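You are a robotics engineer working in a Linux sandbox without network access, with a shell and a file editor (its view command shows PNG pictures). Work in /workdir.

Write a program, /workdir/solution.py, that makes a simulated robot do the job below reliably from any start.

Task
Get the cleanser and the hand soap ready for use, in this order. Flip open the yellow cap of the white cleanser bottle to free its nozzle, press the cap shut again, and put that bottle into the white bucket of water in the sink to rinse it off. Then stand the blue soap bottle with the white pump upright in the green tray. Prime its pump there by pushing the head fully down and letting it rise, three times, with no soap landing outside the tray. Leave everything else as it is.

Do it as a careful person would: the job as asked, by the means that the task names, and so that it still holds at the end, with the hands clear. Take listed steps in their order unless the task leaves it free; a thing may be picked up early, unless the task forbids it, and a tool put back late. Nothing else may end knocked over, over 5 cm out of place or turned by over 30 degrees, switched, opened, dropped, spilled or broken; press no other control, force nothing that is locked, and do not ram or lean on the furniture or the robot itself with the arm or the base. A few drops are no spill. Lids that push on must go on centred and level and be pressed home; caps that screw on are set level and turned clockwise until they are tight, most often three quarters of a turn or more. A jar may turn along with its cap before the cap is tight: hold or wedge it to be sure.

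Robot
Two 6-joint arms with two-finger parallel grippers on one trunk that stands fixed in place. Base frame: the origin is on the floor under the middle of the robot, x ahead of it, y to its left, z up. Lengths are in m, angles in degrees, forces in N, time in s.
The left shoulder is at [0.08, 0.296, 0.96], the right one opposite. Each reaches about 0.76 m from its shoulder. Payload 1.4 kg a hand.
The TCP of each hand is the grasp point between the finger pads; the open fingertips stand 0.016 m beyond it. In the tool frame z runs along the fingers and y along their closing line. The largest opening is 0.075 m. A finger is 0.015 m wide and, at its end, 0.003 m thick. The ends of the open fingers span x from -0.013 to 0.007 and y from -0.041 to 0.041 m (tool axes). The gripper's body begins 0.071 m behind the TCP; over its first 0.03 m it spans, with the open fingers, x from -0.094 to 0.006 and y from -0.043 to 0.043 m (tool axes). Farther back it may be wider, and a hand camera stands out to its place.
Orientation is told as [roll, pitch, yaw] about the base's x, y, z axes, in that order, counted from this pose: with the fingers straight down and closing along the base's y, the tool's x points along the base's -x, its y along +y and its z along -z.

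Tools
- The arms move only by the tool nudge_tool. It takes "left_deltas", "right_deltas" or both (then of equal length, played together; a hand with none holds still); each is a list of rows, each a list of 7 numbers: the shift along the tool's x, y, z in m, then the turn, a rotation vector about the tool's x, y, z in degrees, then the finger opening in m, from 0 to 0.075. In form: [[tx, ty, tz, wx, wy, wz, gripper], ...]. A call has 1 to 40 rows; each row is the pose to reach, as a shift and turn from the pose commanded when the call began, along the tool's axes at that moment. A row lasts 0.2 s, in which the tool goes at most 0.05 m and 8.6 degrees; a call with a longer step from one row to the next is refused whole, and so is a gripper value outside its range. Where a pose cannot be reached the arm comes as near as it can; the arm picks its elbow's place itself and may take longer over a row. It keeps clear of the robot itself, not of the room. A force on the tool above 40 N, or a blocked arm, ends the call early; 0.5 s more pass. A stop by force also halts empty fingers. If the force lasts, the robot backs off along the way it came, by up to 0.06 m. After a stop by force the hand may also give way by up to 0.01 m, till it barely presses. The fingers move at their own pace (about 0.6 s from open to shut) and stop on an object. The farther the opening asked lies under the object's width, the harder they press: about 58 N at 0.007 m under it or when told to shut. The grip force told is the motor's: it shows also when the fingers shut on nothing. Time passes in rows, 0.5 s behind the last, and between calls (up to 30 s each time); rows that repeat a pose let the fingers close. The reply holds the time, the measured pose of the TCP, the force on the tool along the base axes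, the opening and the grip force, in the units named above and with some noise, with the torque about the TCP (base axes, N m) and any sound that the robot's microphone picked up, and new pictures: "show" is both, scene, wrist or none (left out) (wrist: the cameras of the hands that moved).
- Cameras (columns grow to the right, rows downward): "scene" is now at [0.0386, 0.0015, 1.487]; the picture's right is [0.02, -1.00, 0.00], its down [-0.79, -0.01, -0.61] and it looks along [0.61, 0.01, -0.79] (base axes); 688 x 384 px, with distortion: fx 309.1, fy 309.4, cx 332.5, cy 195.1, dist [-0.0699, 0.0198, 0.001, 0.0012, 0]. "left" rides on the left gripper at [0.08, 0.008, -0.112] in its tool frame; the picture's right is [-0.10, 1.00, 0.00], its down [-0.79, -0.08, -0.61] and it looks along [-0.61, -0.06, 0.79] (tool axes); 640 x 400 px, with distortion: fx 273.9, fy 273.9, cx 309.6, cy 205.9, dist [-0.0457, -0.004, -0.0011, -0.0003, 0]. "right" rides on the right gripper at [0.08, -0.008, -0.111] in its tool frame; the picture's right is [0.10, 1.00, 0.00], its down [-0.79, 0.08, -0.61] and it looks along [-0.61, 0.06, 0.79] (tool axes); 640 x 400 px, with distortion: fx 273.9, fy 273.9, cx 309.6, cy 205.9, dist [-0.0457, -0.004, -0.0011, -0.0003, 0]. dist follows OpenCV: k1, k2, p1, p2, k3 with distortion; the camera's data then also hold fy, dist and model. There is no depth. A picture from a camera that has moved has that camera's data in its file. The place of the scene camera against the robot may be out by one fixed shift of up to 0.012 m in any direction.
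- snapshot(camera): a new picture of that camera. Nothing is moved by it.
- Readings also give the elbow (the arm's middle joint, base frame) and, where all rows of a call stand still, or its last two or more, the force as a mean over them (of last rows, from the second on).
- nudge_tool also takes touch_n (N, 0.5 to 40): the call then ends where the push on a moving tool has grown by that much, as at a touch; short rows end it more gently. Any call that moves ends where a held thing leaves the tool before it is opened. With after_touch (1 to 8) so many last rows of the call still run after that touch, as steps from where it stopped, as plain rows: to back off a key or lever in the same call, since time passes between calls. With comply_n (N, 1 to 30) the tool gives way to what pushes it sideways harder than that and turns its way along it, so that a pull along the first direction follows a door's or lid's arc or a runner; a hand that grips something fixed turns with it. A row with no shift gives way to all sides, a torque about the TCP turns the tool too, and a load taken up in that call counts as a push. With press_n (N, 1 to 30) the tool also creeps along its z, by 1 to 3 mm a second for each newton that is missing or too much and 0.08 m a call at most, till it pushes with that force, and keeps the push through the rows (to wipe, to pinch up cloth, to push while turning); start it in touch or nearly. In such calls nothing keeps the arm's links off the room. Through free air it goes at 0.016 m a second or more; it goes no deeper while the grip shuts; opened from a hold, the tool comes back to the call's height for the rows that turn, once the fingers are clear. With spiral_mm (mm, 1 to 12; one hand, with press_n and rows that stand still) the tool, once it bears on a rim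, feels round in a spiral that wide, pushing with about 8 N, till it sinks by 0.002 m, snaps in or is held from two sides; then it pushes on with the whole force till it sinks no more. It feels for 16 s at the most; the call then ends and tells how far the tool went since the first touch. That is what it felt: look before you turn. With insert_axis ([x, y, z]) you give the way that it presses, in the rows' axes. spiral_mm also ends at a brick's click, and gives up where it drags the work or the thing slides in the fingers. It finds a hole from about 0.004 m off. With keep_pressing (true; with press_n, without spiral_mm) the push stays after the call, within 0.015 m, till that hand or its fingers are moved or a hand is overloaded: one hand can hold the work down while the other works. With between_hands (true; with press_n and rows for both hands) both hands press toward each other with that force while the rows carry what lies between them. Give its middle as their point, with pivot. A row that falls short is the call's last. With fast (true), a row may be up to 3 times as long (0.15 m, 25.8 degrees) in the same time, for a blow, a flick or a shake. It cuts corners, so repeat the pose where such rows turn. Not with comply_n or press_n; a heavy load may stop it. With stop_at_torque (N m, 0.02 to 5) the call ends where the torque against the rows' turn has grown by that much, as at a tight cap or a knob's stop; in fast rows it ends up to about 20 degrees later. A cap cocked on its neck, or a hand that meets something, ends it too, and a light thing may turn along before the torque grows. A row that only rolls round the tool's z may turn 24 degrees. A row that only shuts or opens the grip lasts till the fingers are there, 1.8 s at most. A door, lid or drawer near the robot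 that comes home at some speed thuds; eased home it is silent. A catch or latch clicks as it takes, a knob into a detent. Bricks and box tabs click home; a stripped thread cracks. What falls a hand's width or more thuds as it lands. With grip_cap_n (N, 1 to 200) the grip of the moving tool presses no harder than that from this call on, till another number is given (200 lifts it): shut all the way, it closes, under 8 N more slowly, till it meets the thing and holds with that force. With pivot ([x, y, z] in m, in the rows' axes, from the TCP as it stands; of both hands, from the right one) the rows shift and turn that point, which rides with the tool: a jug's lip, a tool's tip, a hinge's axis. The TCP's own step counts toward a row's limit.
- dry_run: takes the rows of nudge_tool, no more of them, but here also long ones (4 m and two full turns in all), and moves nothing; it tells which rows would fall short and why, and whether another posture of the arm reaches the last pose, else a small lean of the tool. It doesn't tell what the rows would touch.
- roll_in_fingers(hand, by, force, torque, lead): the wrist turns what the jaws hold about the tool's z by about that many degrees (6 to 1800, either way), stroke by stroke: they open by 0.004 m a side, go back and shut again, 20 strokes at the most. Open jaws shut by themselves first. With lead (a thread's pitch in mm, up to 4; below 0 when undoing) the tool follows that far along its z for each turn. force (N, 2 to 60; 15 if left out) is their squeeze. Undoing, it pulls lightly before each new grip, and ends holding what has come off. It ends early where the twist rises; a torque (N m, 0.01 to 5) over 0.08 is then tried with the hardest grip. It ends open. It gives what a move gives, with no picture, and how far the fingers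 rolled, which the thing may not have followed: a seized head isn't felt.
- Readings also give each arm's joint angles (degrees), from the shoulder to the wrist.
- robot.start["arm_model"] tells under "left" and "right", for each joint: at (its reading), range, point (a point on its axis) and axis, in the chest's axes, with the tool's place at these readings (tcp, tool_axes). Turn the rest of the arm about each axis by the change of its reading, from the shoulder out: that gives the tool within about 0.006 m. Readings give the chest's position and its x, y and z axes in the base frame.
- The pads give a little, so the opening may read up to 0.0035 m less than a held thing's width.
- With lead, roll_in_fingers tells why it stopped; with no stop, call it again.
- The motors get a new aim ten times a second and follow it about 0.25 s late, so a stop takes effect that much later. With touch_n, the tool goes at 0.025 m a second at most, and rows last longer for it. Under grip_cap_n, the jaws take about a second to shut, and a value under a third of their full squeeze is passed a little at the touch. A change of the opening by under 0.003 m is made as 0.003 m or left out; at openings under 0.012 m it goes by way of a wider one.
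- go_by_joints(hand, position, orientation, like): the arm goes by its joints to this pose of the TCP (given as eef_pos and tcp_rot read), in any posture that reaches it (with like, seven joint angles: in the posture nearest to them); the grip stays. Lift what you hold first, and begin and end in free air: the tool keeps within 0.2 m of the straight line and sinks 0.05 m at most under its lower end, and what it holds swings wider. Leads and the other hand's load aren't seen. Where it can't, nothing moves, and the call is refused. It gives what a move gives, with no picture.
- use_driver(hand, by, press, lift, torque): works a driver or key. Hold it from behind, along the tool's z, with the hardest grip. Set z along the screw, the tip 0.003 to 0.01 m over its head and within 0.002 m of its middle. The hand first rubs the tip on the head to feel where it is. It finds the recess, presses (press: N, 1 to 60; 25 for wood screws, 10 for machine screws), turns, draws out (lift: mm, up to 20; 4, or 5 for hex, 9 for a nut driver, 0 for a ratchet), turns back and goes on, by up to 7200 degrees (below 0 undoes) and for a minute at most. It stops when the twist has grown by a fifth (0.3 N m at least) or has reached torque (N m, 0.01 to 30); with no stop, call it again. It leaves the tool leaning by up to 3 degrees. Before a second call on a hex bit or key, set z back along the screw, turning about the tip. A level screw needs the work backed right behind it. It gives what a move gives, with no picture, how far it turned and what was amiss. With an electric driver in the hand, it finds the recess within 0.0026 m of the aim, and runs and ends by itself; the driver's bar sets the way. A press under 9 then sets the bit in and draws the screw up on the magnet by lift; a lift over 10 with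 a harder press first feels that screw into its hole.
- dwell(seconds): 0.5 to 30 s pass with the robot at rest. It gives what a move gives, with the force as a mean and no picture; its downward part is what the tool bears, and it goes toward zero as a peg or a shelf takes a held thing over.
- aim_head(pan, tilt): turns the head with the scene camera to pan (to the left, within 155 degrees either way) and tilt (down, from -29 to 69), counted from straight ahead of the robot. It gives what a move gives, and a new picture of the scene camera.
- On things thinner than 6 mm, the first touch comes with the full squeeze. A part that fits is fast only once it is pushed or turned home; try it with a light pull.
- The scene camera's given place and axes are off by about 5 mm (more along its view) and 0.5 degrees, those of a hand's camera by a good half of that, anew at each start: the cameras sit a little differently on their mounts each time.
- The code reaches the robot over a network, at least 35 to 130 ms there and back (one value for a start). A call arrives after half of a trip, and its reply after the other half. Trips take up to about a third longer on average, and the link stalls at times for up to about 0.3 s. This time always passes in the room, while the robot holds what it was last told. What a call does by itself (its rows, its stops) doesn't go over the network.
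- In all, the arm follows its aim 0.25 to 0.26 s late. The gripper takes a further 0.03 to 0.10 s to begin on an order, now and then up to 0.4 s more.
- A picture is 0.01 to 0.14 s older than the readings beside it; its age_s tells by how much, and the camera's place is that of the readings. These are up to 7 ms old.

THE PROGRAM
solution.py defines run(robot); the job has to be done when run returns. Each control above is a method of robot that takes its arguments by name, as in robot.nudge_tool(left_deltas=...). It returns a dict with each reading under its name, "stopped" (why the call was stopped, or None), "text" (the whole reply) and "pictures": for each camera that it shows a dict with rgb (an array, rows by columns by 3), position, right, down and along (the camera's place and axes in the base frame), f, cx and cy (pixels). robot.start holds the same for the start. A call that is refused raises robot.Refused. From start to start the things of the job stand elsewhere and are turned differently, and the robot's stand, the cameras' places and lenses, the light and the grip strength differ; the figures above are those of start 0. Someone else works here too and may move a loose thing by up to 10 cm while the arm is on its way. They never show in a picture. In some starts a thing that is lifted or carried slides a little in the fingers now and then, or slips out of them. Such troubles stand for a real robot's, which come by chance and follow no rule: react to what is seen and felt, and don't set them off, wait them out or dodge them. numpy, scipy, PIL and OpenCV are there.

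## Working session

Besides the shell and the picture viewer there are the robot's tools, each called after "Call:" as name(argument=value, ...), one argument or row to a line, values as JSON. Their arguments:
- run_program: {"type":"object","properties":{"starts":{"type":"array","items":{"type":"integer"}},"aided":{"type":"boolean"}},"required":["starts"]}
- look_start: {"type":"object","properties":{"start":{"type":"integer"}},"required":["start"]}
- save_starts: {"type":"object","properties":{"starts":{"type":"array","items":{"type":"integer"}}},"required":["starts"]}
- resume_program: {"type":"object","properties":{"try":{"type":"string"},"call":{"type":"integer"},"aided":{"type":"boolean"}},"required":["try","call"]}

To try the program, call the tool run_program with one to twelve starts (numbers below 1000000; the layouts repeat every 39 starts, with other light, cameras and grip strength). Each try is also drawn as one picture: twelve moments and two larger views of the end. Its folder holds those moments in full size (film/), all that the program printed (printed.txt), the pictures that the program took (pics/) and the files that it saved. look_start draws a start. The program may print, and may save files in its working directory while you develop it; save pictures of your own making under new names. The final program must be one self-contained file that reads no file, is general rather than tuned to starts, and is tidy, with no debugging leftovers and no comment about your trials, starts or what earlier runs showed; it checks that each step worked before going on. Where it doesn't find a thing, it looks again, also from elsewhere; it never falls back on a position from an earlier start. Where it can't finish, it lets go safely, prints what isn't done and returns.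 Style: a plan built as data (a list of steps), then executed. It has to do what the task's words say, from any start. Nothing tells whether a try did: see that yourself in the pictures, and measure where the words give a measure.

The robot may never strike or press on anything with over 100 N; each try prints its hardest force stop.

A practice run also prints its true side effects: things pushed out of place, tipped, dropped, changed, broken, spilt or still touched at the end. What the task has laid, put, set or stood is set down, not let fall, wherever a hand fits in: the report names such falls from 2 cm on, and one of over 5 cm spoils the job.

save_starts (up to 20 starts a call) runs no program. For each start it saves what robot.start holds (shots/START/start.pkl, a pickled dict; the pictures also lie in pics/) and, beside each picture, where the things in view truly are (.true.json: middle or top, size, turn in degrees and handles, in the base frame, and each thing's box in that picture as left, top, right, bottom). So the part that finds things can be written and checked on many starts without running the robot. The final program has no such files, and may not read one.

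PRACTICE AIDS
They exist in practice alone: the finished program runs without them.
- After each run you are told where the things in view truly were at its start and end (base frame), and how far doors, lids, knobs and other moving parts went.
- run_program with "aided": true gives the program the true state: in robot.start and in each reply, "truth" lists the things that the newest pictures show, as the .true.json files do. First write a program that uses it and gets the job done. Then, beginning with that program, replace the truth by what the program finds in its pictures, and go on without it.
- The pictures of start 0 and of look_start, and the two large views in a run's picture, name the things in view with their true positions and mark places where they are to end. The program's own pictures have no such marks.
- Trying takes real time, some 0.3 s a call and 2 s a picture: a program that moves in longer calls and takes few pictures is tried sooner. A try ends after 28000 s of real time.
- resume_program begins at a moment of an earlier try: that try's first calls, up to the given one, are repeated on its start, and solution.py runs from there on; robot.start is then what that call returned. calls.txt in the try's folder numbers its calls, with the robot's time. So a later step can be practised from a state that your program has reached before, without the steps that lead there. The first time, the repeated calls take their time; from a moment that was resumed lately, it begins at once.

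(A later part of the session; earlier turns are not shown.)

```bash
cd /workdir && cat build.sh && wc -l src/*.py dev/proxy.py && cat src/a_geom.py src/b_see.py
```

```text
#!/bin/bash
cd /workdir; cat src/*.py "$@" dev/proxy.py > solution.py; python3 -m py_compile solution.py
  142 src/a_geom.py
  481 src/b_see.py
  171 src/c_arm.py
  126 src/d_room.py
  540 src/e_job.py
   43 src/f_plan.py
   71 dev/proxy.py
 1574 total
from functools import cached_property, lru_cache, partial
from itertools import combinations, product

import cv2
import numpy as np
from scipy import ndimage as ndi
from scipy.optimize import least_squares, minimize
from scipy.spatial.transform import Rotation

UP = np.array([0.0, 0.0, 1.0])


class Failed(Exception):
    """A step could not be done."""


# ---------------------------------------------------------------- geometry

def turn(vector):
    """Rotation matrix of a rotation vector in degrees."""
    return cv2.Rodrigues(np.radians(np.asarray(vector, float)))[0]


def turn_vector(matrix):
    return Rotation.from_matrix(matrix[:3, :3]).as_rotvec(degrees=True)


def pose(position=(0, 0, 0), axes=np.eye(3)):
    result = np.eye(4)
    result[:3, :3], result[:3, 3] = axes[:3, :3], position
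    return result


def inverse(frame):
    return pose(-frame[:3, :3].T @ frame[:3, 3], frame[:3, :3].T)


def apply(frame, points):
    return np.asarray(points, float) @ frame[:3, :3].T + frame[:3, 3]


def shifted(frame, shift):
    return pose(frame[:3, 3] + shift, frame)


def turned(frame, vector, about):
    """The frame turned about a point, both given in the base's axes."""
    return pose(about, turn(vector)) @ pose(-np.asarray(about)) @ frame


def blend(a, b, share):
    swing = turn(share * turn_vector(inverse(a) @ b))
    return pose(a[:3, 3] + share * (b[:3, 3] - a[:3, 3]), a[:3, :3] @ swing)


def gap(a, b):
    """Distance (m) and angle (degrees) between two poses."""
    return np.linalg.norm(a[:3, 3] - b[:3, 3]), np.linalg.norm(turn_vector(inverse(a) @ b))


def unit(vector):
    return np.asarray(vector, float) / (np.linalg.norm(vector) + 1e-12)


def wrap(angle, period=360.0):
    return (angle + period / 2) % period - period / 2


def bearing(vector):
    return float(np.degrees(np.arctan2(vector[1], vector[0])))


def toward(angle):
    return np.array([np.cos(np.radians(angle)), np.sin(np.radians(angle)), 0.0])


def swing_between(a, b):
    """The shortest turn (rotation vector) that takes direction a to direction b."""
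    across = np.cross(unit(a), unit(b))
    return unit(across) * np.degrees(np.arctan2(np.linalg.norm(across), unit(a) @ unit(b)))


# -------------------------------------------------------------- kinematics

FINGERS_DOWN = np.diag([-1.0, 1.0, -1.0])
FINGERS_AHEAD = np.array([[0.0, 0, 1], [0, 1, 0], [-1, 0, 0]])
ARM_BASE = {"left": np.array([0.06, 0.30, 0.96]), "right": np.array([0.06, -0.30, 0.96])}
SHOULDER_OUT, UPPER_ARM, FOREARM, WRIST_LINK = 0.02, 0.264, 0.2522, 0.074
WRIST_TO_TCP = np.array([0.044, 0.0, 0.1662])
# Joints: swivel, upper arm's dip, elbow's bend, wrist's pitch, yaw and roll.
JOINT_LOW = np.array([-140.0, -178, 0, -88, -88, -118])
JOINT_HIGH = np.array([140.0, 28, 161, 88, 88, 118])
JOINT_STIFFNESS = np.array([80.0, 80, 80, 10, 10, 10])        # N m / rad
JOINT_FRICTION = np.array([0.25, 0.45, 0.45, 0.5, 0.4, 0.45])  # lag in degrees


def aimed(heading, dip, roll=0.0):
    """Tool axes with the fingers along a heading, dipped below the level, camera underneath."""
    return turn([0, 0, heading]) @ turn([0, dip, 0]) @ FINGERS_AHEAD @ turn([0, 0, roll])


def chain(side, joints):
    """The tool's pose, and a point on and the direction of each joint's axis."""
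    links = ((UP, SHOULDER_OUT), ([0, 1, 0], UPPER_ARM), ([0, 1, 0], FOREARM),
             ([0, 1, 0], WRIST_LINK), (UP, 0.0), ([1, 0, 0], 0.0))
    place, axes, points, directions = ARM_BASE[side], np.eye(3), [], []
    for angle, (axis, length) in zip(joints, links):
        points.append(place)
        directions.append(axes @ axis)
        axes = axes @ turn(np.multiply(axis, angle))
        place = place + axes[:, 0] * length
    axes = axes @ FINGERS_AHEAD
    return pose(place + axes @ WRIST_TO_TCP, axes), np.array(points), np.array(directions)


def joints_for(side, tool):
    """Joint angles of a tool pose; beyond the arm's reach the elbow's bend is negative."""
    wrist = apply(tool, -WRIST_TO_TCP) - ARM_BASE[side]
    swivel = bearing(wrist)
    m = turn([0, 0, -swivel]) @ tool[:3, :3] @ FINGERS_AHEAD.T
    dip, yaw = np.arctan2(-m[2, 0], m[0, 0]), np.arcsin(np.clip(m[1, 0], -1, 1))
    roll = np.arctan2(-m[1, 2], m[1, 1])
    out = np.hypot(*wrist[:2]) - SHOULDER_OUT - WRIST_LINK * np.cos(dip)
    down = -wrist[2] - WRIST_LINK * np.sin(dip)
    cosine = (out ** 2 + down ** 2 - UPPER_ARM ** 2 - FOREARM ** 2) / (2 * UPPER_ARM * FOREARM)
    bend = np.arccos(max(cosine, -1.0)) if cosine <= 1 else -np.arccosh(cosine)
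    upper = np.arctan2(down, out) - np.arctan2(FOREARM * np.sin(bend), UPPER_ARM + FOREARM * np.cos(bend))
    return np.r_[swivel, np.degrees([upper, bend, dip - upper - bend, yaw, roll])]


def joint_margin(side, tool):
    """Degrees left to the nearest joint limit at a tool pose."""
    joints = joints_for(side, tool)
    return min((joints - JOINT_LOW).min(), (JOINT_HIGH - joints).min())


def give(side, joints, force, at=(0, 0, 0), torque=(0, 0, 0)):
    """How far each soft joint yields while the hand exerts a force at a point of the tool."""
    tool, points, directions = chain(side, joints)
    moments = np.cross(apply(tool, at) - points, force) + torque
    return np.degrees((moments * directions).sum(1) / JOINT_STIFFNESS)


# ------------------------------------------------------------------ seeing

def camera_frame(picture):
    axes = np.array([picture["right"], picture["down"], picture["along"]], float).T
    return pose(picture["position"], Rotation.from_matrix(axes).as_matrix())


class View:
    """A white-balanced picture with its camera."""

    def __init__(self, picture):
        rgb = np.asarray(picture["rgb"], np.float32)
        grey = rgb.mean(2)
        bright = (grey >= np.median(grey)) & (rgb.max(2) < 250)
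        self.rgb = rgb / np.median(rgb[bright] / grey[bright][:, None], 0) if bright.any() else rgb
        self.grey = self.rgb.mean(2)
        self.frame, self.focal = camera_frame(picture), picture["f"]
        self.matrix = np.array([[self.focal, 0, picture["cx"]], [0, picture.get("fy", self.focal), picture["cy"]],
                                [0, 0, 1]])
        self.lens = np.array(picture.get("dist", np.zeros(5)), float)
        self.joints, self.hidden = None, np.zeros(grey.shape, bool)   # the arm's posture, and what it covers

    @property
    def place(self):
        return self.frame[:3, 3]

    def project(self, points):
        local = apply(inverse(self.frame), points)
        x, y = np.moveaxis(np.clip(local[..., :2] / np.maximum(local[..., 2:], 1e-3), -1.6, 1.6), -1, 0)
        (k1, k2, p1, p2, k3), r2 = self.lens, x * x + y * y
        scale = 1 + r2 * (k1 + r2 * (k2 + r2 * k3)) + 2 * (p1 * y + p2 * x)
        bent = np.stack([x * scale + p2 * r2, y * scale + p1 * r2], -1)
        return bent * self.matrix.diagonal()[:2] + self.matrix[:2, 2]

    def sights(self, pixels):
        """Directions through pixels in the camera's own axes, at unit depth."""
        flat = cv2.undistortPoints(np.array(pixels, float).reshape(-1, 1, 2), self.matrix, self.lens)
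        return np.c_[flat.reshape(-1, 2), np.ones(len(flat))]

    def on_level(self, pixels, height):
        rays = self.sights(pixels) @ self.frame[:3, :3].T
        return self.place + rays * ((height - self.place[2]) / np.minimum(rays[:, 2:], -1e-3))

    def sample(self, image, points):
        """The image's values where the points are seen; 0 outside the picture."""
        return ndi.map_coordinates(image, np.moveaxis(self.project(points), -1, 0)[::-1], order=1)

    def shadow(self, *bodies):
        """The pixels that convex bodies cover."""
        mask = np.zeros(self.grey.shape, np.uint8)
        for points in bodies:
            cv2.fillConvexPoly(mask, cv2.convexHull(np.round(16 * self.project(points)).astype(np.int32)), 1, shift=4)
        return mask > 0

    def colour(self, name):
        smooth = cv2.GaussianBlur(self.rgb, (0, 0), 0.8)
        (r, g, b), top = np.moveaxis(smooth, 2, 0), smooth.max(2)
        if name == "yellow":
            return (np.minimum(r, g) - b > 0.3 * top + 4) & (r > 0.9 * g)
        if name == "blue":
            return (b - r > 0.2 * top + 3) & (b - g > 0.08 * top) & (g > r)
        if name == "crimson":
            return (r - g > 0.3 * top + 3) & (b > 0.9 * g)
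        if name == "soap":
            return self.colour("blue") | self.colour("crimson")
        if name == "deep green":
            return g - np.maximum(r, b) > 0.33 * top + 2
        return (g - r > 0.1 * top + 2) & (g > b - 2) & (g - b < 0.3 * top)

    @cached_property
    def edges(self):
        """Each pixel's edge as a complex number: its clearness, at twice the angle of its normal."""
        smooth = cv2.GaussianBlur(self.rgb, (0, 0), 0.8)
        slope = (cv2.Sobel(smooth, -1, 1, 0) + 1j * cv2.Sobel(smooth, -1, 0, 1)) / 8
        doubled = (slope ** 2).mean(2)
        return doubled / (abs(doubled) + 3 * np.sqrt(abs(doubled)) + 0.3) * ~ndi.binary_dilation(self.hidden, iterations=3)


def picture_shift(a, b):
    """Pixels by which the room has moved between two pictures of a hand camera."""
    strips = [np.asarray(picture["rgb"][:150], np.float32).mean(2) for picture in (a, b)]
    small = [cv2.pyrDown(cv2.pyrDown(strip / strip.mean() - 1)) for strip in strips]
    return 4 * np.hypot(*cv2.phaseCorrelate(*small, cv2.createHanningWindow(small[0].shape[::-1], cv2.CV_32F))[0])


def blobs(mask, least):
    """The mask's patches of at least so many pixels, largest first."""
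    labels, _ = ndi.label(ndi.binary_closing(mask, iterations=2))
    areas = np.bincount(labels.ravel())[1:]
    return [labels == i + 1 for i in np.argsort(-areas) if areas[i] >= least]


def pixels_of(mask):
    return np.argwhere(mask)[:, ::-1].astype(float)


def locate(views, colour, height, near=(0.62, -0.2), reach=0.32):
    """The place at a height where most of the views show a colour, or None."""
    steps = np.arange(-reach, reach, 0.003)
    grid = np.stack(np.meshgrid(near[0] + steps, near[1] + steps, [height]), -1)[:, :, 0]
    votes = ndi.gaussian_filter(np.mean([view.sample(1.0 * view.colour(colour), grid) for view in views], 0), 4)
    return grid.reshape(-1, 3)[votes.argmax()] if votes.max() > 0.22 else None


def ring(radius, height=0.0, count=48):
    angles = np.arange(count) * 2 * np.pi / count
    return np.c_[radius * np.cos(angles), radius * np.sin(angles), np.full(count, height)]


def outline(view, patch):
    """Sights to the edge of a yellow patch, finer than a pixel, except where a finger hides it."""
    contour = max(cv2.findContours(patch.astype(np.uint8), cv2.RETR_EXTERNAL, cv2.CHAIN_APPROX_NONE)[0], key=len)
    spots = contour[::1 + len(contour) // 150, 0]
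    slopes = [cv2.Sobel(cv2.GaussianBlur(patch.astype(np.float32), (0, 0), 1.5), -1, k, 1 - k) for k in (1, 0)]
    outward = np.array([-unit([slope[y, x] for slope in slopes]) for x, y in spots])
    grid = np.moveaxis(spots[:, None] + outward[:, None] * np.arange(-3, 4.1, 0.25)[:, None], -1, 0)[::-1]
    yellowness = ndi.map_coordinates(view.rgb[..., :2].min(2) - view.rgb[..., 2], grid, order=1)
    low, high = yellowness[:, -6:].mean(1), yellowness[:, :6].mean(1)
    shares = np.clip(2 * (yellowness - low[:, None]) / np.maximum(high - low, 1)[:, None] - 0.5, 0, 1)
    edge = spots + outward * (0.25 * shares.sum(1, keepdims=True) - 2.85)
    hidden = ndi.map_coordinates(view.hidden.astype(float), grid[:, :, -4], order=1, cval=1) > 0.3
    return view.sights(edge)[(high - low > 8) & ~hidden, :2]


# ---------------------------------------------------------------- cleanser

LEDGE, CLEANSER_HEIGHT, CAP_RADIUS, LID_RANGE = 0.828, 0.215, 0.020, 150.0
# The cap's frame lies in the middle of its top, with x towards the lid's tab.
HINGE = np.array([-0.020, 0.0, -0.008])
CAP_FOOT = ring(CAP_RADIUS, -0.024)
CAP_BASE = np.vstack([ring(CAP_RADIUS, -0.0095), CAP_FOOT])
LID = np.vstack([ring(CAP_RADIUS - 0.001), ring(CAP_RADIUS, -0.001), ring(CAP_RADIUS, -0.0095)])
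TAB = np.array(list(product((0.017, 0.0235), (-0.007, 0.007), (-0.0075, -0.0055))))
SPOKES = ring(1, count=120)[:, :2].T


def lid_swing(cap, angle):
    """The motion, in the base frame, that takes the shut lid to an angle."""
    return turned(np.eye(4), -angle * cap[:3, 1], apply(cap, HINGE))


def beyond_hull(view, edge, points):
    """Pixels by which sights lie outside the outline of a convex body."""
    local = apply(inverse(view.frame), points)
    return view.focal * (edge @ SPOKES - (local[:, :2] / local[:, 2:] @ SPOKES).max(0)).max(1)


def cap_misfit(view, edge, cap, angle=0.0, lid_parts=(LID,)):
    """Pixels by which sights miss the cap's outline; from below, the neck hides its underside."""
    lid = lid_swing(cap, angle) @ cap
    bodies = [apply(cap, CAP_BASE)] + [apply(lid, part) for part in lid_parts]
    misfit = np.min([beyond_hull(view, edge, body) for body in bodies], 0)
    if apply(inverse(cap), view.place)[2] < CAP_FOOT[0, 2]:
        misfit = np.maximum(misfit, -beyond_hull(view, edge, apply(cap, CAP_FOOT)))
    return misfit


def see_cap(view):
    """The top of the shut cap in a hand camera's view, or None."""
    found = [(0.0006, None)]
    for patch in blobs(view.colour("yellow"), 200)[:4]:
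        edge = outline(view, patch)
        if len(edge) >= 25 and patch[3:-3, 3:-3].sum() == patch.sum():
            start = apply(view.frame, np.r_[edge.mean(0), 1] * 0.034 * view.focal / np.sqrt(patch.sum())) + 0.011 * UP
            fit = least_squares(lambda mm: cap_misfit(view, edge, pose(start + mm / 1000)), np.zeros(3),
                                loss="soft_l1", f_scale=0.3, x_scale=10, max_nfev=40)
            top = start + fit.x / 1000
            if abs(top[2] - LEDGE - CLEANSER_HEIGHT) < 0.05:
                found.append((np.percentile(abs(fit.fun), 65) * np.linalg.norm(top - view.place) / view.focal, top))
    return min(found, key=lambda entry: entry[0])[1]


def label_points():
    """Yellow places of the labels and their outward normals: a field under the tab, a frame behind."""
    spokes = ring(1, count=160)
    rim = spokes / (abs(spokes / [0.023, 0.040, 1]) ** 2.8).sum(1, keepdims=True) ** (1 / 2.8)
    depths = np.arange(0.080, 0.14, 0.002)
    points = np.vstack([rim - depth * UP for depth in depths])
    normals = np.tile(np.cross(np.roll(rim, -1, 0) - np.roll(rim, 1, 0), UP), (len(depths), 1))
    x, y, depth = points[:, 0], abs(points[:, 1]), -points[:, 2]
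    yellow = np.where(x > 0, y < 0.0365, (y < 0.032) & (depth > 0.096) & ((depth < 0.108) | (y > 0.028)))
    return points[yellow], normals[yellow]


def see_tab(views, top):
    """The bearing of the lid's tab, which lies over the bottle's front label."""
    (points, normals), bearings, scores = label_points(), np.arange(0, 360, 2), np.zeros(180)
< truncated lines 342-346 >
...), view.place)), 0)
            scores[k] += facing @ view.sample(yellow, apply(cap, points))
    return float(bearings[ndi.gaussian_filter1d(scores, 1.5, mode="wrap").argmax()])


def see_lid(view, cap, at_most=LID_RANGE):
    """The cap's pose, looked for near a known one, and its lid's angle; or None."""
    patches = blobs(view.colour("yellow"), 60)
    spot, size = view.project(apply(cap, HINGE)), 0.042 * view.focal / np.linalg.norm(cap[:3, 3] - view.place)
    edges = [outline(view, patch) for patch in patches if np.linalg.norm(pixels_of(patch).mean(0) - spot) < size]
    edge = np.vstack(edges + [np.zeros((0, 2))])
    if len(edge) < 30:
        return None

    def fit_from(angle):
        local = apply(inverse(view.frame), np.vstack([apply(cap, CAP_BASE), apply(lid_swing(cap, angle) @ cap, LID)]))
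        model = local[:, :2] / local[:, 2:]
        off_centre = (edge.min(0) + edge.max(0) - model.min(0) - model.max(0)) / 2
        start = shifted(cap, view.frame[:3, :2] @ off_centre * local[:, 2].mean())

        def misfit(x):
            moved = shifted(start, x[:3] / 1000) @ pose(axes=turn(10 * np.tanh(x[4] / 10) * UP))
            return np.r_[cap_misfit(view, edge, moved, angle + x[3], (LID, TAB)), x[:3] / 20, x[4] / 3]

        fit = least_squares(misfit, np.zeros(5), loss="soft_l1", f_scale=0.4, x_scale=5, max_nfev=30)
        return fit.cost, np.median(abs(fit.fun)), shifted(start, fit.x[:3] / 1000), angle + fit.x[3]

    _, miss, *found = min(map(fit_from, np.arange(0, at_most, 35)), key=lambda fit: fit[0])
    PX.match.append(round(miss, 2))  # DEV
    return found if miss < 2 else None


# -------------------------------------------------------------------- soap

SOAP_HEIGHT, STROKE = 0.157, 0.009


def lathed(*profile):
    """A round body from pairs of depth and radius in millimetres."""
    return np.vstack([ring(radius, -depth, 32) for depth, radius in profile]) / 1000


def soap_section(depth, scale=1.0):
    """The soap bottle's oval, which lies a little askew to the nozzle."""
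    return ring(scale, -depth) * [0.020, 0.033, 1] @ turn([0, 0, 19])


# The pump's frame lies in the middle of its risen head's top, with x along the nozzle.
PUMP_HEAD = lathed((0, 3), (0.5, 5.5), (2, 8.7), (4, 10.3), (6.5, 10.8), (9, 10.2), (11.3, 8))
PUMP_NECK = [lathed((10, 6.1), (26, 6.1)), lathed((25, 8.4), (32, 9.4)), lathed((30.5, 9.5), (34, 13.3), (52.8, 13.3))]
NOZZLE = np.vstack([ring(0.0029, 0.0275, 12)[:, ::-1] - 0.008 * UP, ring(0.0052, 0.008, 12)[:, ::-1] * [1, 1.4, 1] - 0.006 * UP])
SOAP_BODY = np.vstack([soap_section(0.088), soap_section(SOAP_HEIGHT)])
SOAP_STRIPE = np.vstack([soap_section(depth)[17:32] for depth in (0.089, 0.093, 0.097)])


def silhouette(view, frame, bodies):
    """Pixels along the joint outline of convex bodies, and the edges to be expected there."""
    hulls = [cv2.convexHull(view.project(apply(frame, body)).astype(np.float32))[:, 0] @ [1, 1j] for body in bodies]
    sides = [np.roll(hull, -1) - hull + 1e-9 for hull in hulls]
    spots, normals = [], []
    for hull, side in zip(hulls, sides):
        ends = np.cumsum(abs(side))
        run = np.arange(0, ends[-1], 1.5)
        k = np.searchsorted(ends, run)
        along = side[k] / abs(side[k])
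        spots.append(hull[k] + side[k] - along * (ends[k] - run))
        normals.append(1j * along)
    spots, normals = np.concatenate(spots), np.concatenate(normals)
    inside = np.any([((spots[:, None] - hull) * abs(side) / side).imag.min(1) > 0.3 for hull, side in zip(hulls, sides)], 0)
    return spots[~inside], normals[~inside] ** 2


def edge_match(view, spots, expected):
    """From -1 to 1: how well the picture's edges at the pixels agree with those expected."""
    return (ndi.map_coordinates(view.edges, [spots.imag, spots.real], order=1) / expected).real.mean(-1)


def outline_match(views, frame, bodies):
    return np.mean([edge_match(view, *silhouette(view, frame, bodies)) for view in views])


def pump_matches(view, pump, reach):
    """How well the pump matches at each shift in pixels from where it is expected."""
    size = 6 + int(reach * view.focal / np.linalg.norm(pump[:3, 3] - view.place))
    steps = np.arange(-size, size + 1)
    spots, expected = silhouette(view, pump, [PUMP_HEAD, *PUMP_NECK])
    return edge_match(view, (steps + 1j * steps[:, None])[..., None] + spots, expected), size


def see_pump(views, guess, reach=0.025):
    """The pump's pose near a guess and where each view alone puts it, or None."""
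    middle = apply(guess, [0, 0, -0.03])
    steps = np.arange(-reach, reach, 0.001)
    shifts = np.array(list(product(steps, steps, np.arange(-0.006, 0.0061, 0.001))))
    tables, scores = [pump_matches(view, guess, reach) for view in views], -30 * (shifts ** 2).sum(1)
    cells = [(view.project(middle + shifts) - view.project(middle) + size)[:, ::-1] for view, (_, size) in zip(views, tables)]
    for (table, _), cell in zip(tables, cells):
        scores += ndi.map_coordinates(ndi.maximum_filter(table, 5) + 0.3 * table, cell.T, order=1) / len(views)
    normal, pull, sightings = 0.02 * np.eye(3), np.zeros(3), []
    for view, (table, size), cell in zip(views, tables, cells):
        around = cell[scores.argmax()] + np.array(list(product(np.arange(-4, 4.1, 0.25), repeat=2)))
        matches = ndi.map_coordinates(table, around.T)
        PX.match.append(round(matches.max(), 2))  # DEV
        if matches.max() > (0.2 if len(views) > 1 else 0.24):
            ray = unit(view.frame[:3, :3] @ view.sights(view.project(middle) + around[matches.argmax(), ::-1] - size)[0])
            across = np.eye(3) - np.outer(ray, ray)
            normal, pull = normal + across, pull + across @ (view.place - middle)
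            sightings.append((view, guess[:3, 3] + across @ (view.place - middle)))
    return (shifted(guess, np.linalg.solve(normal, pull)), sightings) if 2 * len(sightings) > len(views) else None


def see_nozzle(sightings):
    """The nozzle's bearing, from its outline and the label's crimson stripe on the opposite side."""
    bearings, scores = np.arange(0, 360, 4), np.zeros(90)
    for view, top in sightings:
        stripe = 1.0 * view.colour("crimson") - view.colour("blue")
        for k, angle in enumerate(bearings):
            pump = pose(top, turn([0, 0, angle]))
            facing = (SOAP_STRIPE[:, :2] * [2, 1]) @ apply(inverse(pump), view.place)[:2] > 0
            scores[k] += (outline_match([view], pump, [PUMP_HEAD, NOZZLE]) + outline_match([view], pump, [SOAP_BODY])
                          + 0.3 * (facing * view.sample(stripe, apply(pump, SOAP_STRIPE))).mean())
    return float(bearings[ndi.gaussian_filter1d(scores, 1, mode="wrap").argmax()])


def see_held_soap(view, pump, heading):
    """The pump's pose once the bottle has leant sideways or slid in the fingers."""
    def posed(lean, slide, aside=0.0):
        leant = turned(pump, lean * toward(heading), apply(pump, [0, 0, -0.043]))
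        return shifted(leant @ pose(-slide * UP), aside * toward(heading + 90))

    def cost(*how):
        frame = posed(*how)
        filled = view.sample(soap, apply(frame, soap_section(0.094, 0.85))).mean()
        return -outline_match([view], frame, [PUMP_HEAD, *PUMP_NECK, SOAP_BODY]) - 0.5 * filled + 0.001 * abs(how[0])

    soap = ndi.gaussian_filter(1.0 * view.colour("soap"), 2)
    guesses = product(np.arange(-24, 25, 2), np.arange(-0.004, 0.015, 0.002), (-0.002, 0, 0.002))
    start = min(guesses, key=lambda how: cost(*how))
    return posed(*descend(cost, np.array(start), [1, 0.001, 0.001])[0])


def see_stroke(view, pump):
    """How far the pump's head stands below its risen place, or None where no pump is seen."""
    shifts = np.array(list(product(np.arange(-16, 16.1, 0.5), repeat=2))) @ [1, 1j]
    best = []
    for depth in np.arange(0, STROKE + 0.0011, 0.0005):
        spots, expected = silhouette(view, pump, [PUMP_HEAD - depth * UP, PUMP_NECK[0] - depth * UP, *PUMP_NECK[1:]])
        best.append((edge_match(view, shifts[:, None] + spots[::2], expected[::2]).max(), depth))
    match, depth = max(best)
    PX.match.append(round(match, 2))  # DEV
    return depth if match > 0.22 else None


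# ---------------------------------------------------- bucket, tray and counter

BUCKET_FLOOR, BUCKET_RIM, SINK_RIM = 0.625, 0.880, 0.925


def handle_line():
    """The middle line of the bucket's handle, which rests on the bucket's +x end."""
    corners = np.array([[0.005, 0.147], [0.098, 0.143], [0.175, 0.078], [0.175, 0.0]])
    half = np.vstack([np.linspace(a, b, 8, endpoint=False) for a, b in zip(corners, corners[1:])])
    line = np.vstack([half, corners[-1], half * [1, -1]])
    return np.c_[line, 0.867 + 0.137 * line[:, 0]]


HANDLE = handle_line()


def descend(cost, start, steps):
    """The nearest minimum of a rough cost, and its value."""
    corners = np.vstack([np.zeros(len(steps)), np.eye(len(steps))])
    fit = minimize(lambda x: cost(*(start + x * steps)), corners[0], method="Nelder-Mead",
                   options={"initial_simplex": corners, "xatol": 0.03, "fatol": np.inf})
    return start + fit.x * steps, fit.fun


def deepest(cost, starts, steps):
    return min((descend(cost, np.array(start), steps) for start in starts), key=lambda fit: fit[1])


def upright(x, y, yaw, z=0.0):
    return pose([x, y, z], turn([0, 0, yaw]))


def see_bucket(*views):
    """The bucket's pose, from its green handle: found in one view and refined in all; or None."""
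    def depth_in_green(view):
        green = view.colour("deep green")
        depth = ndi.distance_transform_edt(green) - ndi.distance_transform_edt(~green)
        return ndi.gaussian_filter(np.clip(depth + 3, 0, 14), 1)

    def cost(chosen, x, y, yaw):
        return -sum(view.sample(depths[view], apply(upright(x, y, yaw), HANDLE)).mean() for view in chosen)

    depths = {view: depth_in_green(view) for view in views}
    for view in views:
        spots = [view.on_level(pixels_of(patch), BUCKET_RIM).mean(0) for patch in blobs(view.colour("deep green"), 120)]
        for spot in [spot for spot in spots if np.linalg.norm(spot[:2] - [0.65, 0.0]) < 0.35][:1]:
            starts = [np.r_[(spot - turn(yaw * UP) @ HANDLE.mean(0))[:2], yaw] for yaw in range(0, 360, 20)]
            best, value = deepest(partial(cost, [view]), starts, [0.02, 0.02, 8])
            if value < -3:
                return upright(*descend(partial(cost, views), best, [0.005, 0.005, 2])[0])
    return None


def tray_outline(half_x, half_y, height):
    corner = ring(0.018, height, 24) + [1e-6, 1e-6, 0]
    return corner + np.sign(corner) * [half_x - 0.018, half_y - 0.018, 0]


TRAY_FLOOR, TRAY_RIM, TRAY_HALF = 0.918, 0.954, np.array([0.100, 0.075])
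TRAY = np.vstack([tray_outline(*TRAY_HALF, TRAY_RIM), tray_outline(*TRAY_HALF - 0.004, TRAY_FLOOR - 0.003)])


def see_tray(view):
    """The green tray's pose, or None."""
    def cost(x, y, yaw):
        cover = view.shadow(apply(upright(x, y, yaw), TRAY))
        return (2 * (green & ~cover).sum() + (cover & ~green & ~hidden).sum()) / max((cover & ~hidden).sum(), 1)

    hidden = view.hidden | ndi.binary_dilation(view.colour("soap"), iterations=3)
    pale = ndi.binary_opening(view.colour("pale green") & ~ndi.binary_dilation(view.colour("deep green")), iterations=2)
    for green in blobs(pale, 400)[:3]:
        x, y, _ = view.on_level(pixels_of(green), TRAY_RIM - 0.015).mean(0)
        best, value = deepest(cost, [(x, y, yaw) for yaw in (0, 45, 90, -45)], [0.015, 0.015, 12])
        if value < 0.4:
            return upright(*best)
    return None


def see_counter_edge(scene):
    """How far ahead the counter begins: where the dark cabinet gives way to its pale top."""
    ahead = np.arange(0.2, 0.6, 0.002)
    grid = np.stack(np.meshgrid(ahead, np.linspace(-0.1, 0.1, 21), [0.875], indexing="ij"), -1)[:, :, 0]
    shade = np.log(np.median(scene.sample(scene.grey, grid), 1) + 10)
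    return float(ahead[ndi.gaussian_filter1d(shade, 4, order=1, mode="nearest").argmax()])


# ------------------------------------------------------------- calibration

def matched_sights(views):
    """Room features that two views share: the views' numbers and the directions in each."""
    sift, matcher, features, pairs = cv2.SIFT_create(1500, contrastThreshold=0.012), cv2.BFMatcher(), [], []
    for view in views:
        room = (~ndi.binary_dilation(view.hidden, iterations=10)).astype(np.uint8)
        spots, looks = sift.detectAndCompute(np.clip(view.grey, 0, 255).astype(np.uint8), room)
        features.append((view.sights([spot.pt for spot in spots]), looks))
    for i, j in combinations(range(len(views)), 2):
        found = [(m.queryIdx, m.trainIdx) for m, n in matcher.knnMatch(features[i][1], features[j][1], k=2)
                 if m.distance < 0.75 * n.distance]
        if len(found) >= 15:
            a, b = (features[k][0][index] for k, index in zip((i, j), np.transpose(found)))
            agree = cv2.findEssentialMat(a[:, :2], b[:, :2], np.eye(3), cv2.RANSAC, 0.999, 0.003)[1]
            if np.count_nonzero(agree) >= 12:
                pairs += [(i, j, a[k], b[k]) for k in np.flatnonzero(agree)[::1 + np.count_nonzero(agree) // 80]]
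    if len(pairs) < 100:
        raise Failed("the hand camera sees too little of the room")
    return map(np.array, zip(*pairs))


def fit_hand(side, views, mount):
    """The joints' offsets and the camera's mount that make the views agree with each other."""
    first, second, a, b = matched_sights(views)
    caps = [(k, apply(inverse(view.frame), top)) for k, view in enumerate(views)
            for top in [see_cap(view)] if top is not None]
    usual = np.r_[0, 0.8, -0.8, 2, 0, 0, np.zeros(6 + 6 * len(views))]
    spread = np.r_[0.01, 0.7, 0.7, 2, 2, 2, [0.003] * 3, [0.25] * 3, ([0.0007] * 3 + [0.1] * 3) * len(views)]

    def unpack(scaled):
        offsets, *nudges = (usual + spread * scaled).reshape(-1, 6)
        seat, *play = [pose(nudge[:3], turn(nudge[3:])) for nudge in nudges]
        frames = [chain(side, view.joints + offsets)[0] @ mount @ seat @ p for view, p in zip(views, play)]
        return offsets, mount @ seat, np.array(frames)

    def misfit(scaled, leeway):
        frames = unpack(scaled)[2]
        u, v = (np.einsum("nij,nj->ni", frames[k, :3, :3], sight) for k, sight in ((first, a), (second, b)))
        step = frames[first, :3, 3] - frames[second, :3, 3]
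        across_u, across_v = np.cross(step, u), np.cross(step, v)
        apart = views[0].focal * (across_u * v).sum(1) / np.sqrt((across_u ** 2 + across_v ** 2).sum(1))
        heights = np.array([apply(frames[k], top)[2] - LEDGE - CLEANSER_HEIGHT for k, top in caps])
        return np.r_[leeway * np.arctan(np.r_[apart / 0.4, heights / 0.002] / leeway), scaled]

    scaled = np.zeros(len(usual))
    for leeway in (10, 1.5):
        scaled = least_squares(misfit, scaled, args=(leeway,), max_nfev=10, ftol=1e-4).x
    return unpack(scaled)
```

```bash
cd /workdir && cat src/c_arm.py src/d_room.py src/f_plan.py
```

```text
# ------------------------------------------------------------------ motion

OPEN = 0.075
FINGERTIP, PADS = np.array([0.0055, 0.0, 0.016]), np.array([-0.001, 0.0, 0.008])


def load(force=(0, 0, 0), at=(0, 0, 0), torque=(0, 0, 0)):
    """What a hand exerts: a force (base axes) at a point of the tool, and a torque."""
    return np.array([force, at, torque], float)


def finger_bodies(opening):
    """Corners of the two wedge-shaped fingers and of their rails."""
    y = opening / 2
    finger = np.array([*product((-0.009, 0.0055), (y, y + 0.003), [0.016]),
                       *product((-0.09, 0.006), (y, y + 0.034), [-0.055])])
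    return finger, finger * [1, -1, 1], np.array(list(product((-0.09, 0.006), (-0.07, 0.07), (-0.053, -0.1))))


class Arm:
    """One arm. The command runs ahead of the goal by the joints' give and friction."""

    def __init__(self, rig, side):
        self.rig, self.side = rig, side
        self.opening, self.offsets = OPEN, np.zeros(6)
        self.mount = self.told_mount = inverse(self.read_pose) @ camera_frame(rig.state["pictures"][side])
        self.rest()

    def reading(self, name):
        return np.array(self.rig.state[f"{self.side}_{name}"], float)

    @property
    def read_pose(self):
        axes = Rotation.from_euler("xyz", self.reading("tcp_rot"), degrees=True).as_matrix()
        return pose(self.reading("eef_pos"), axes @ FINGERS_DOWN)

    @property
    def joints(self):
        return joints_for(self.side, self.read_pose) + self.offsets

    @property
    def pose(self):
        return chain(self.side, self.joints)[0]

    @property
    def width(self):
        return float(self.reading("grip_width"))

    def rest(self):
        """Take the measured pose as goal and command."""
        self.goal, self.command, self.command_known = self.pose, self.read_pose, False
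        self.load, self.bias, self.lag = load(), np.zeros(6), np.zeros(6)

    def route(self, *targets, exert=None, speed=0.12, by_joints=False, rows=1):
        """Commands that lead smoothly through the targets while the load changes to `exert`."""
        knots = [self.goal, *(targets or [self.goal])]
        exert = self.load if exert is None else exert
        ends = [joints_for(self.side, knot) for knot in knots]
        lengths = [max(d, a * 0.004, 1e-6) for d, a in map(gap, knots, knots[1:])]
        marks = np.r_[0, np.cumsum(lengths)]
        travel = marks[-1] + 0.004 * np.linalg.norm(exert[0] - self.load[0])
        count = max(rows, int(np.ceil(travel / (0.2 * speed))))
        commands, before = [], ends[0]
        for share in (1 - np.cos(np.pi * np.arange(1, count + 1) / count)) / 2:
            leg = min(np.searchsorted(marks, share * marks[-1]), len(lengths)) - 1
            part = (share * marks[-1] - marks[leg]) / lengths[leg]
            if by_joints:
                joints = ends[leg] + part * (ends[leg + 1] - ends[leg])
            else:
                joints = joints_for(self.side, blend(knots[leg], knots[leg + 1], part))
            self.lag = np.clip(self.lag + 3 * (joints - before), -JOINT_FRICTION, JOINT_FRICTION)
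            self.bias *= np.exp(-abs(joints - before).max() / 30)
            yielded = (1 - share) * give(self.side, joints, *self.load) + share * give(self.side, joints, *exert)
            aim = np.clip(joints - self.offsets + yielded + self.bias + self.lag, JOINT_LOW, JOINT_HIGH)
            commands.append(chain(self.side, aim)[0])
            before = joints
        PX.bend(self, commands)  # DEV
        self.goal, self.load = knots[-1], exert
        return commands

    def move(self, *targets, **how):
        self.rig.play({self: self.route(*targets, **how)})

    def settle(self, within=0.0015, tries=4):
        """Correct the command until the hand has come to its goal."""
        for _ in range(tries):
            if gap(self.pose, self.goal)[0] < within:
                break
            miss = np.clip(joints_for(self.side, self.goal) - self.joints, -1, 1)
            self.bias += 0.7 * miss
            self.lag[(miss * self.lag < 0) & (abs(miss) > 0.15)] = 0
            self.move(rows=2)
        print('  settled', PX.n, ((self.pose - self.goal)[:3, 3] * 1e3).round(1))  # DEV
        if gap(self.pose, self.goal)[0] > 0.006:
            self.command_known = False
            raise Failed("the hand did not come to its place")

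    def grip(self, opening, force=200):
        self.opening = opening
        self.rig.play({self: [self.command] * 2}, grip_cap_n=force)
        return self.width

    def park(self, target):
        """Go to a pose in free air by the joints; the command is then known exactly."""
        angles = Rotation.from_matrix(target[:3, :3] @ FINGERS_DOWN).as_euler("xyz", degrees=True)
        self.rig.call("go_by_joints", hand=self.side, position=target[:3, 3].tolist(), orientation=angles.tolist(),
                      like=self.reading("joint angles").tolist())
        self.rest()
        self.command, self.command_known = target, True

    def snapshot(self):
        return self.rig.robot.snapshot(camera=self.side)["pictures"][self.side]

    def look(self):
        """The hand camera's view, once two pictures in a row show the hand at rest."""
        picture = self.snapshot()
        for _ in range(10):
            before, picture = picture, self.snapshot()
            if picture_shift(before, picture) < 1.5:
                break
            print('  moving', PX.n, round(picture_shift(before, picture), 1))  # DEV
        view = View(picture)
        view.joints = joints_for(self.side, view.frame @ inverse(self.told_mount))
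        tool = chain(self.side, view.joints + self.offsets)[0]
        view.frame = tool @ self.mount
        view.hidden = view.shadow(*(apply(tool, body) for body in finger_bodies(self.width)))
        return view

    def calibrate(self, views):
        """Learn from the hand camera's views how the hand truly stands, and correct those views."""
        self.offsets, self.mount, frames = fit_hand(self.side, views, self.told_mount)
        self.goal = chain(self.side, joints_for(self.side, self.command) + self.offsets - self.lag - self.bias)[0]
        for view, frame in zip(views, frames):
            view.frame = frame


class Rig:
    """The robot with its newest readings."""

    def __init__(self, robot):
        self.robot, self.state = robot, robot.start
        self.left, self.right = Arm(self, "left"), Arm(self, "right")

    def call(self, name, **arguments):
        self.state = getattr(self.robot, name)(**arguments)
        return self.state

    def play(self, routes, **options):
        """Run the commands of one or both arms."""
        count = max(map(len, routes.values()))
        routes = {arm: [arm.command] + r + r[-1:] * (count - len(r)) for arm, r in routes.items()}
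        rows = {arm: [] for arm in routes}
        for k in range(count):
            steps = [gap(r[k], r[k + 1]) for r in routes.values()]
            parts = 1 + int(max(max(d / 0.048, a / 7.2) for d, a in steps))
            for arm, r in routes.items():
                rows[arm] += [blend(r[k], r[k + 1], (i + 1) / parts) for i in range(parts)]
        for first in range(0, max(map(len, rows.values())), 40):
            deltas = {}
            for arm, commands in rows.items():
                steps = [inverse(arm.command) @ c for c in commands[first:first + 40]]
                deltas[f"{arm.side}_deltas"] = [np.r_[s[:3, 3], turn_vector(s), arm.opening].tolist() for s in steps]
            reply = self.call("nudge_tool", **deltas, **options)
            for arm, commands in rows.items():
                arm.command = commands[first:first + 40][-1]
                arm.command_known &= "out of reach" not in reply["text"]
                if reply["stopped"]:
                    arm.rest()
            if reply["stopped"]:
                raise Failed(reply["stopped"])

# ------------------------------------------------------------ keeping clear

@lru_cache
def hand_balls(opening):
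    """Balls (x, y, z, radius) that fill the hand: fingers, back plate, motors, camera and its stalk."""
    y = opening / 2
    half = np.array([(0, y + .002, .010, .007), (-.004, y + .004, -.010, .011), (-.007, y + .010, -.030, .014),
                     (-.008, y + .018, -.048, .015), (-.04, y + .017, -.045, .017), (-.078, y + .017, -.05, .017),
                     (-.008, .03, -.066, .014), (-.008, .01, -.066, .014), (-.08, .03, -.066, .015),
                     *((0, across, -.075, .005) for across in (.005, .016, .027, .038))])
    middle = [(-.044, 0, z, .032) for z in (-.09, -.11, -.13, -.16)] + [(-.12, 0, -.15, .035)]
    middle += [(x, -.004, -.12, .005) for x in np.arange(-.01, .07, .01)] + [(.085, -.008, -.119, .018)]
    return np.vstack([half, half * [1, -1, 1, 1], middle])


def placed(frame, balls):
    return np.c_[apply(frame, balls[:, :3]), balls[:, 3]]


def arm_balls(tool, hand):
    _, (_, _, elbow, wrist, knuckle, _), _ = chain("right", joints_for("right", tool))
    forearm = np.c_[np.linspace(wrist, elbow, 5), np.full(5, 0.04)]
    return np.vstack([placed(tool, hand), np.r_[knuckle, 0.05], forearm])


def beyond_box(points, half_x, half_y, corner):
    """Level distance outside a rounded rectangle; negative inside."""
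    x, y = abs(points[:, 0]) - half_x + corner, abs(points[:, 1]) - half_y + corner
    return np.hypot(np.maximum(x, 0), np.maximum(y, 0)) + np.minimum(np.maximum(x, y), 0) - corner


def clear_of(balls, beside, top):
    """Least gap between balls and an upright body, given their level distances from it."""
    above = balls[:, 2] - top
    outside = np.hypot(np.maximum(beside, 0), np.maximum(above, 0))
    return (outside + np.minimum(np.maximum(beside, above), 0) - balls[:, 3]).min()


def beyond_bucket_wall(local):
    rise = np.clip((local[:, 2] - BUCKET_FLOOR) / (BUCKET_RIM - BUCKET_FLOOR), 0, 1)
    return beyond_box(local, 0.140 + 0.037 * rise, 0.095 + 0.022 * rise, 0.075 + 0.02 * rise)


def clear_of_bucket(balls, bucket):
    local = placed(inverse(bucket), balls)
    to_handle = np.linalg.norm(local[:, None, :3] - HANDLE, axis=2).min(1) - local[:, 3] - 0.012
    return min(clear_of(local, abs(beyond_bucket_wall(local) - 0.005) - 0.005, BUCKET_RIM), to_handle.min())


def shortfall(value, wanted):
    return max(0.0, 1 - value / wanted) ** 2


def trailing(tool, exerted):
    """How far the hand stays behind its command under a load."""
    joints = joints_for("right", tool)
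    return gap(chain("right", joints + give("right", joints, *exerted))[0], chain("right", joints)[0])[0]


def search(cost, low, high, tries=400, best=3):
    """The cheapest point of a box."""
    low, high = np.array(low, float), np.array(high, float)

    def scaled(share):
        return cost(*(low + share * (high - low)))

    starts = sorted(np.random.default_rng(0).random((tries, len(low))), key=scaled)[:best]
    fits = [minimize(scaled, start, method="SLSQP", bounds=[(0, 1)] * len(low), options={"maxiter": 40, "eps": 1e-4})
            for start in starts]
    return low + min(fits, key=lambda fit: fit.fun).x * (high - low)


class Room:
    """Where things were last seen, and how far the arm may stretch among them."""

    def __init__(self):
        self.sink_front = self.sink_side = None
        self.bucket = self.tray = self.cap = self.pump = None
        self.least_bend = 36.0

    def spare_bend(self, tool):
        return joints_for("right", tool)[2] - self.least_bend

    def reach_cost(self, tool):
        return 10 * (shortfall(joint_margin("right", tool), 7) + shortfall(self.spare_bend(tool) + 16, 16))

    def clearance(self, balls, bottles=True):
        x, y = balls[:, 0] - self.sink_front, balls[:, 1] - self.sink_side
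        gaps = [clear_of(balls, np.minimum(x, y), SINK_RIM), clear_of(balls, np.maximum(0.10 - x, y + 0.22), 1.11)]
        if self.bucket is not None:
            gaps.append(clear_of_bucket(balls, self.bucket))
        if self.tray is not None:
            gaps.append(clear_of(balls, beyond_box(placed(inverse(self.tray), balls), *TRAY_HALF, 0.018), TRAY_RIM))
        for top in (self.cap, self.pump) if bottles else ():
            if top is not None:
                beside = np.linalg.norm(balls[:, :2] - top[:2, 3], axis=1)
                gaps += [clear_of(balls, beside - 0.024, top[2, 3]), clear_of(balls, beside - 0.04, top[2, 3] - 0.045)]
        return min(gaps)

    def hand_clearance(self, tool, opening=OPEN, bottles=True):
        return self.clearance(arm_balls(tool, hand_balls(opening)), bottles)

    def allows(self, tools, opening=OPEN):
        return all(self.reach_cost(tool) < 0.5 and self.hand_clearance(tool, opening, False) > 0.008 for tool in tools)

    def way(self, start, end):
        """Poses that lead the empty hand by its joints from one pose to another, clear of everything."""
        ends = np.array([joints_for("right", start), joints_for("right", end)])
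        tight = [(tool, self.hand_clearance(tool) - 0.003) for tool in (start, end)]

        def free(joints):
            tool = chain("right", joints)[0]
            wanted = min(0.025, *(least + 0.15 * gap(tool, there)[0] for there, least in tight))
            return self.hand_clearance(tool) >= wanted

        chance = np.random.default_rng(0)
        for scatter in np.linspace(0, 1, 600):
            vias = np.linspace(*ends, 4)[1:3] + (scatter > 0) * (4 + 25 * scatter) * chance.normal(size=(2, 6))
            vias = np.clip(vias, JOINT_LOW + [5, 5, self.least_bend, 5, 5, 5], JOINT_HIGH - 5)
            knots = [ends[0], *vias, ends[1]]
            steps = (j for a, b in zip(knots, knots[1:]) for j in np.linspace(a, b, 3 + int(abs(a - b).max() / 3)))
            if all(map(free, vias)) and all(map(free, steps)):
                return [chain("right", via)[0] for via in vias] + [end]
        raise Failed("no free way for the hand")



# ---------------------------------------------------------------- the plan

# Each step: what it achieves, how it is done, and how things are found anew before it is tried again.
PLAN = [
    ("find the cleanser, the bucket and the tray", Job.survey, None),
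    ("flip the cleanser's cap open", Job.open_cap, Job.find_cleanser),
    ("press the cap shut", Job.shut_cap, Job.find_cleanser),
    ("put the cleanser into the bucket", Job.rinse, Job.find_bucket),
    ("find the soap", Job.find_soap, None),
    ("stand the soap in the tray", Job.stand_soap, Job.find_soap),
    *((f"make pump stroke {number} of 3", partial(Job.prime, number=number), partial(Job.find_soap, floor=TRAY_FLOOR))
      for number in (1, 2, 3)),
    ("take the hands clear", Job.clear_hands, None),
]
TRIES = 4


def attempt(job, *actions):
    """Run the actions; tells what went wrong, or None."""
    try:
        for action in filter(None, actions):
            action(job)
    except Exception as trouble:
        isinstance(trouble, Failed) or _tb.print_exc(file=_sys.stdout)  # DEV
        return trouble
    return None


def run(robot):
    job = Job(robot)
    for index, (aim, action, find_anew) in enumerate(PLAN):
        for earlier_tries in range(TRIES):
            trouble = attempt(job, find_anew if earlier_tries else None, action)
            if trouble is None:
                break
            print(f"Could not {aim}: {trouble}")
            attempt(job, Job.let_go)
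        else:
            print("Not done: " + "; ".join(step[0] for step in PLAN[index:]))
            return
    print("All steps are done.")
```

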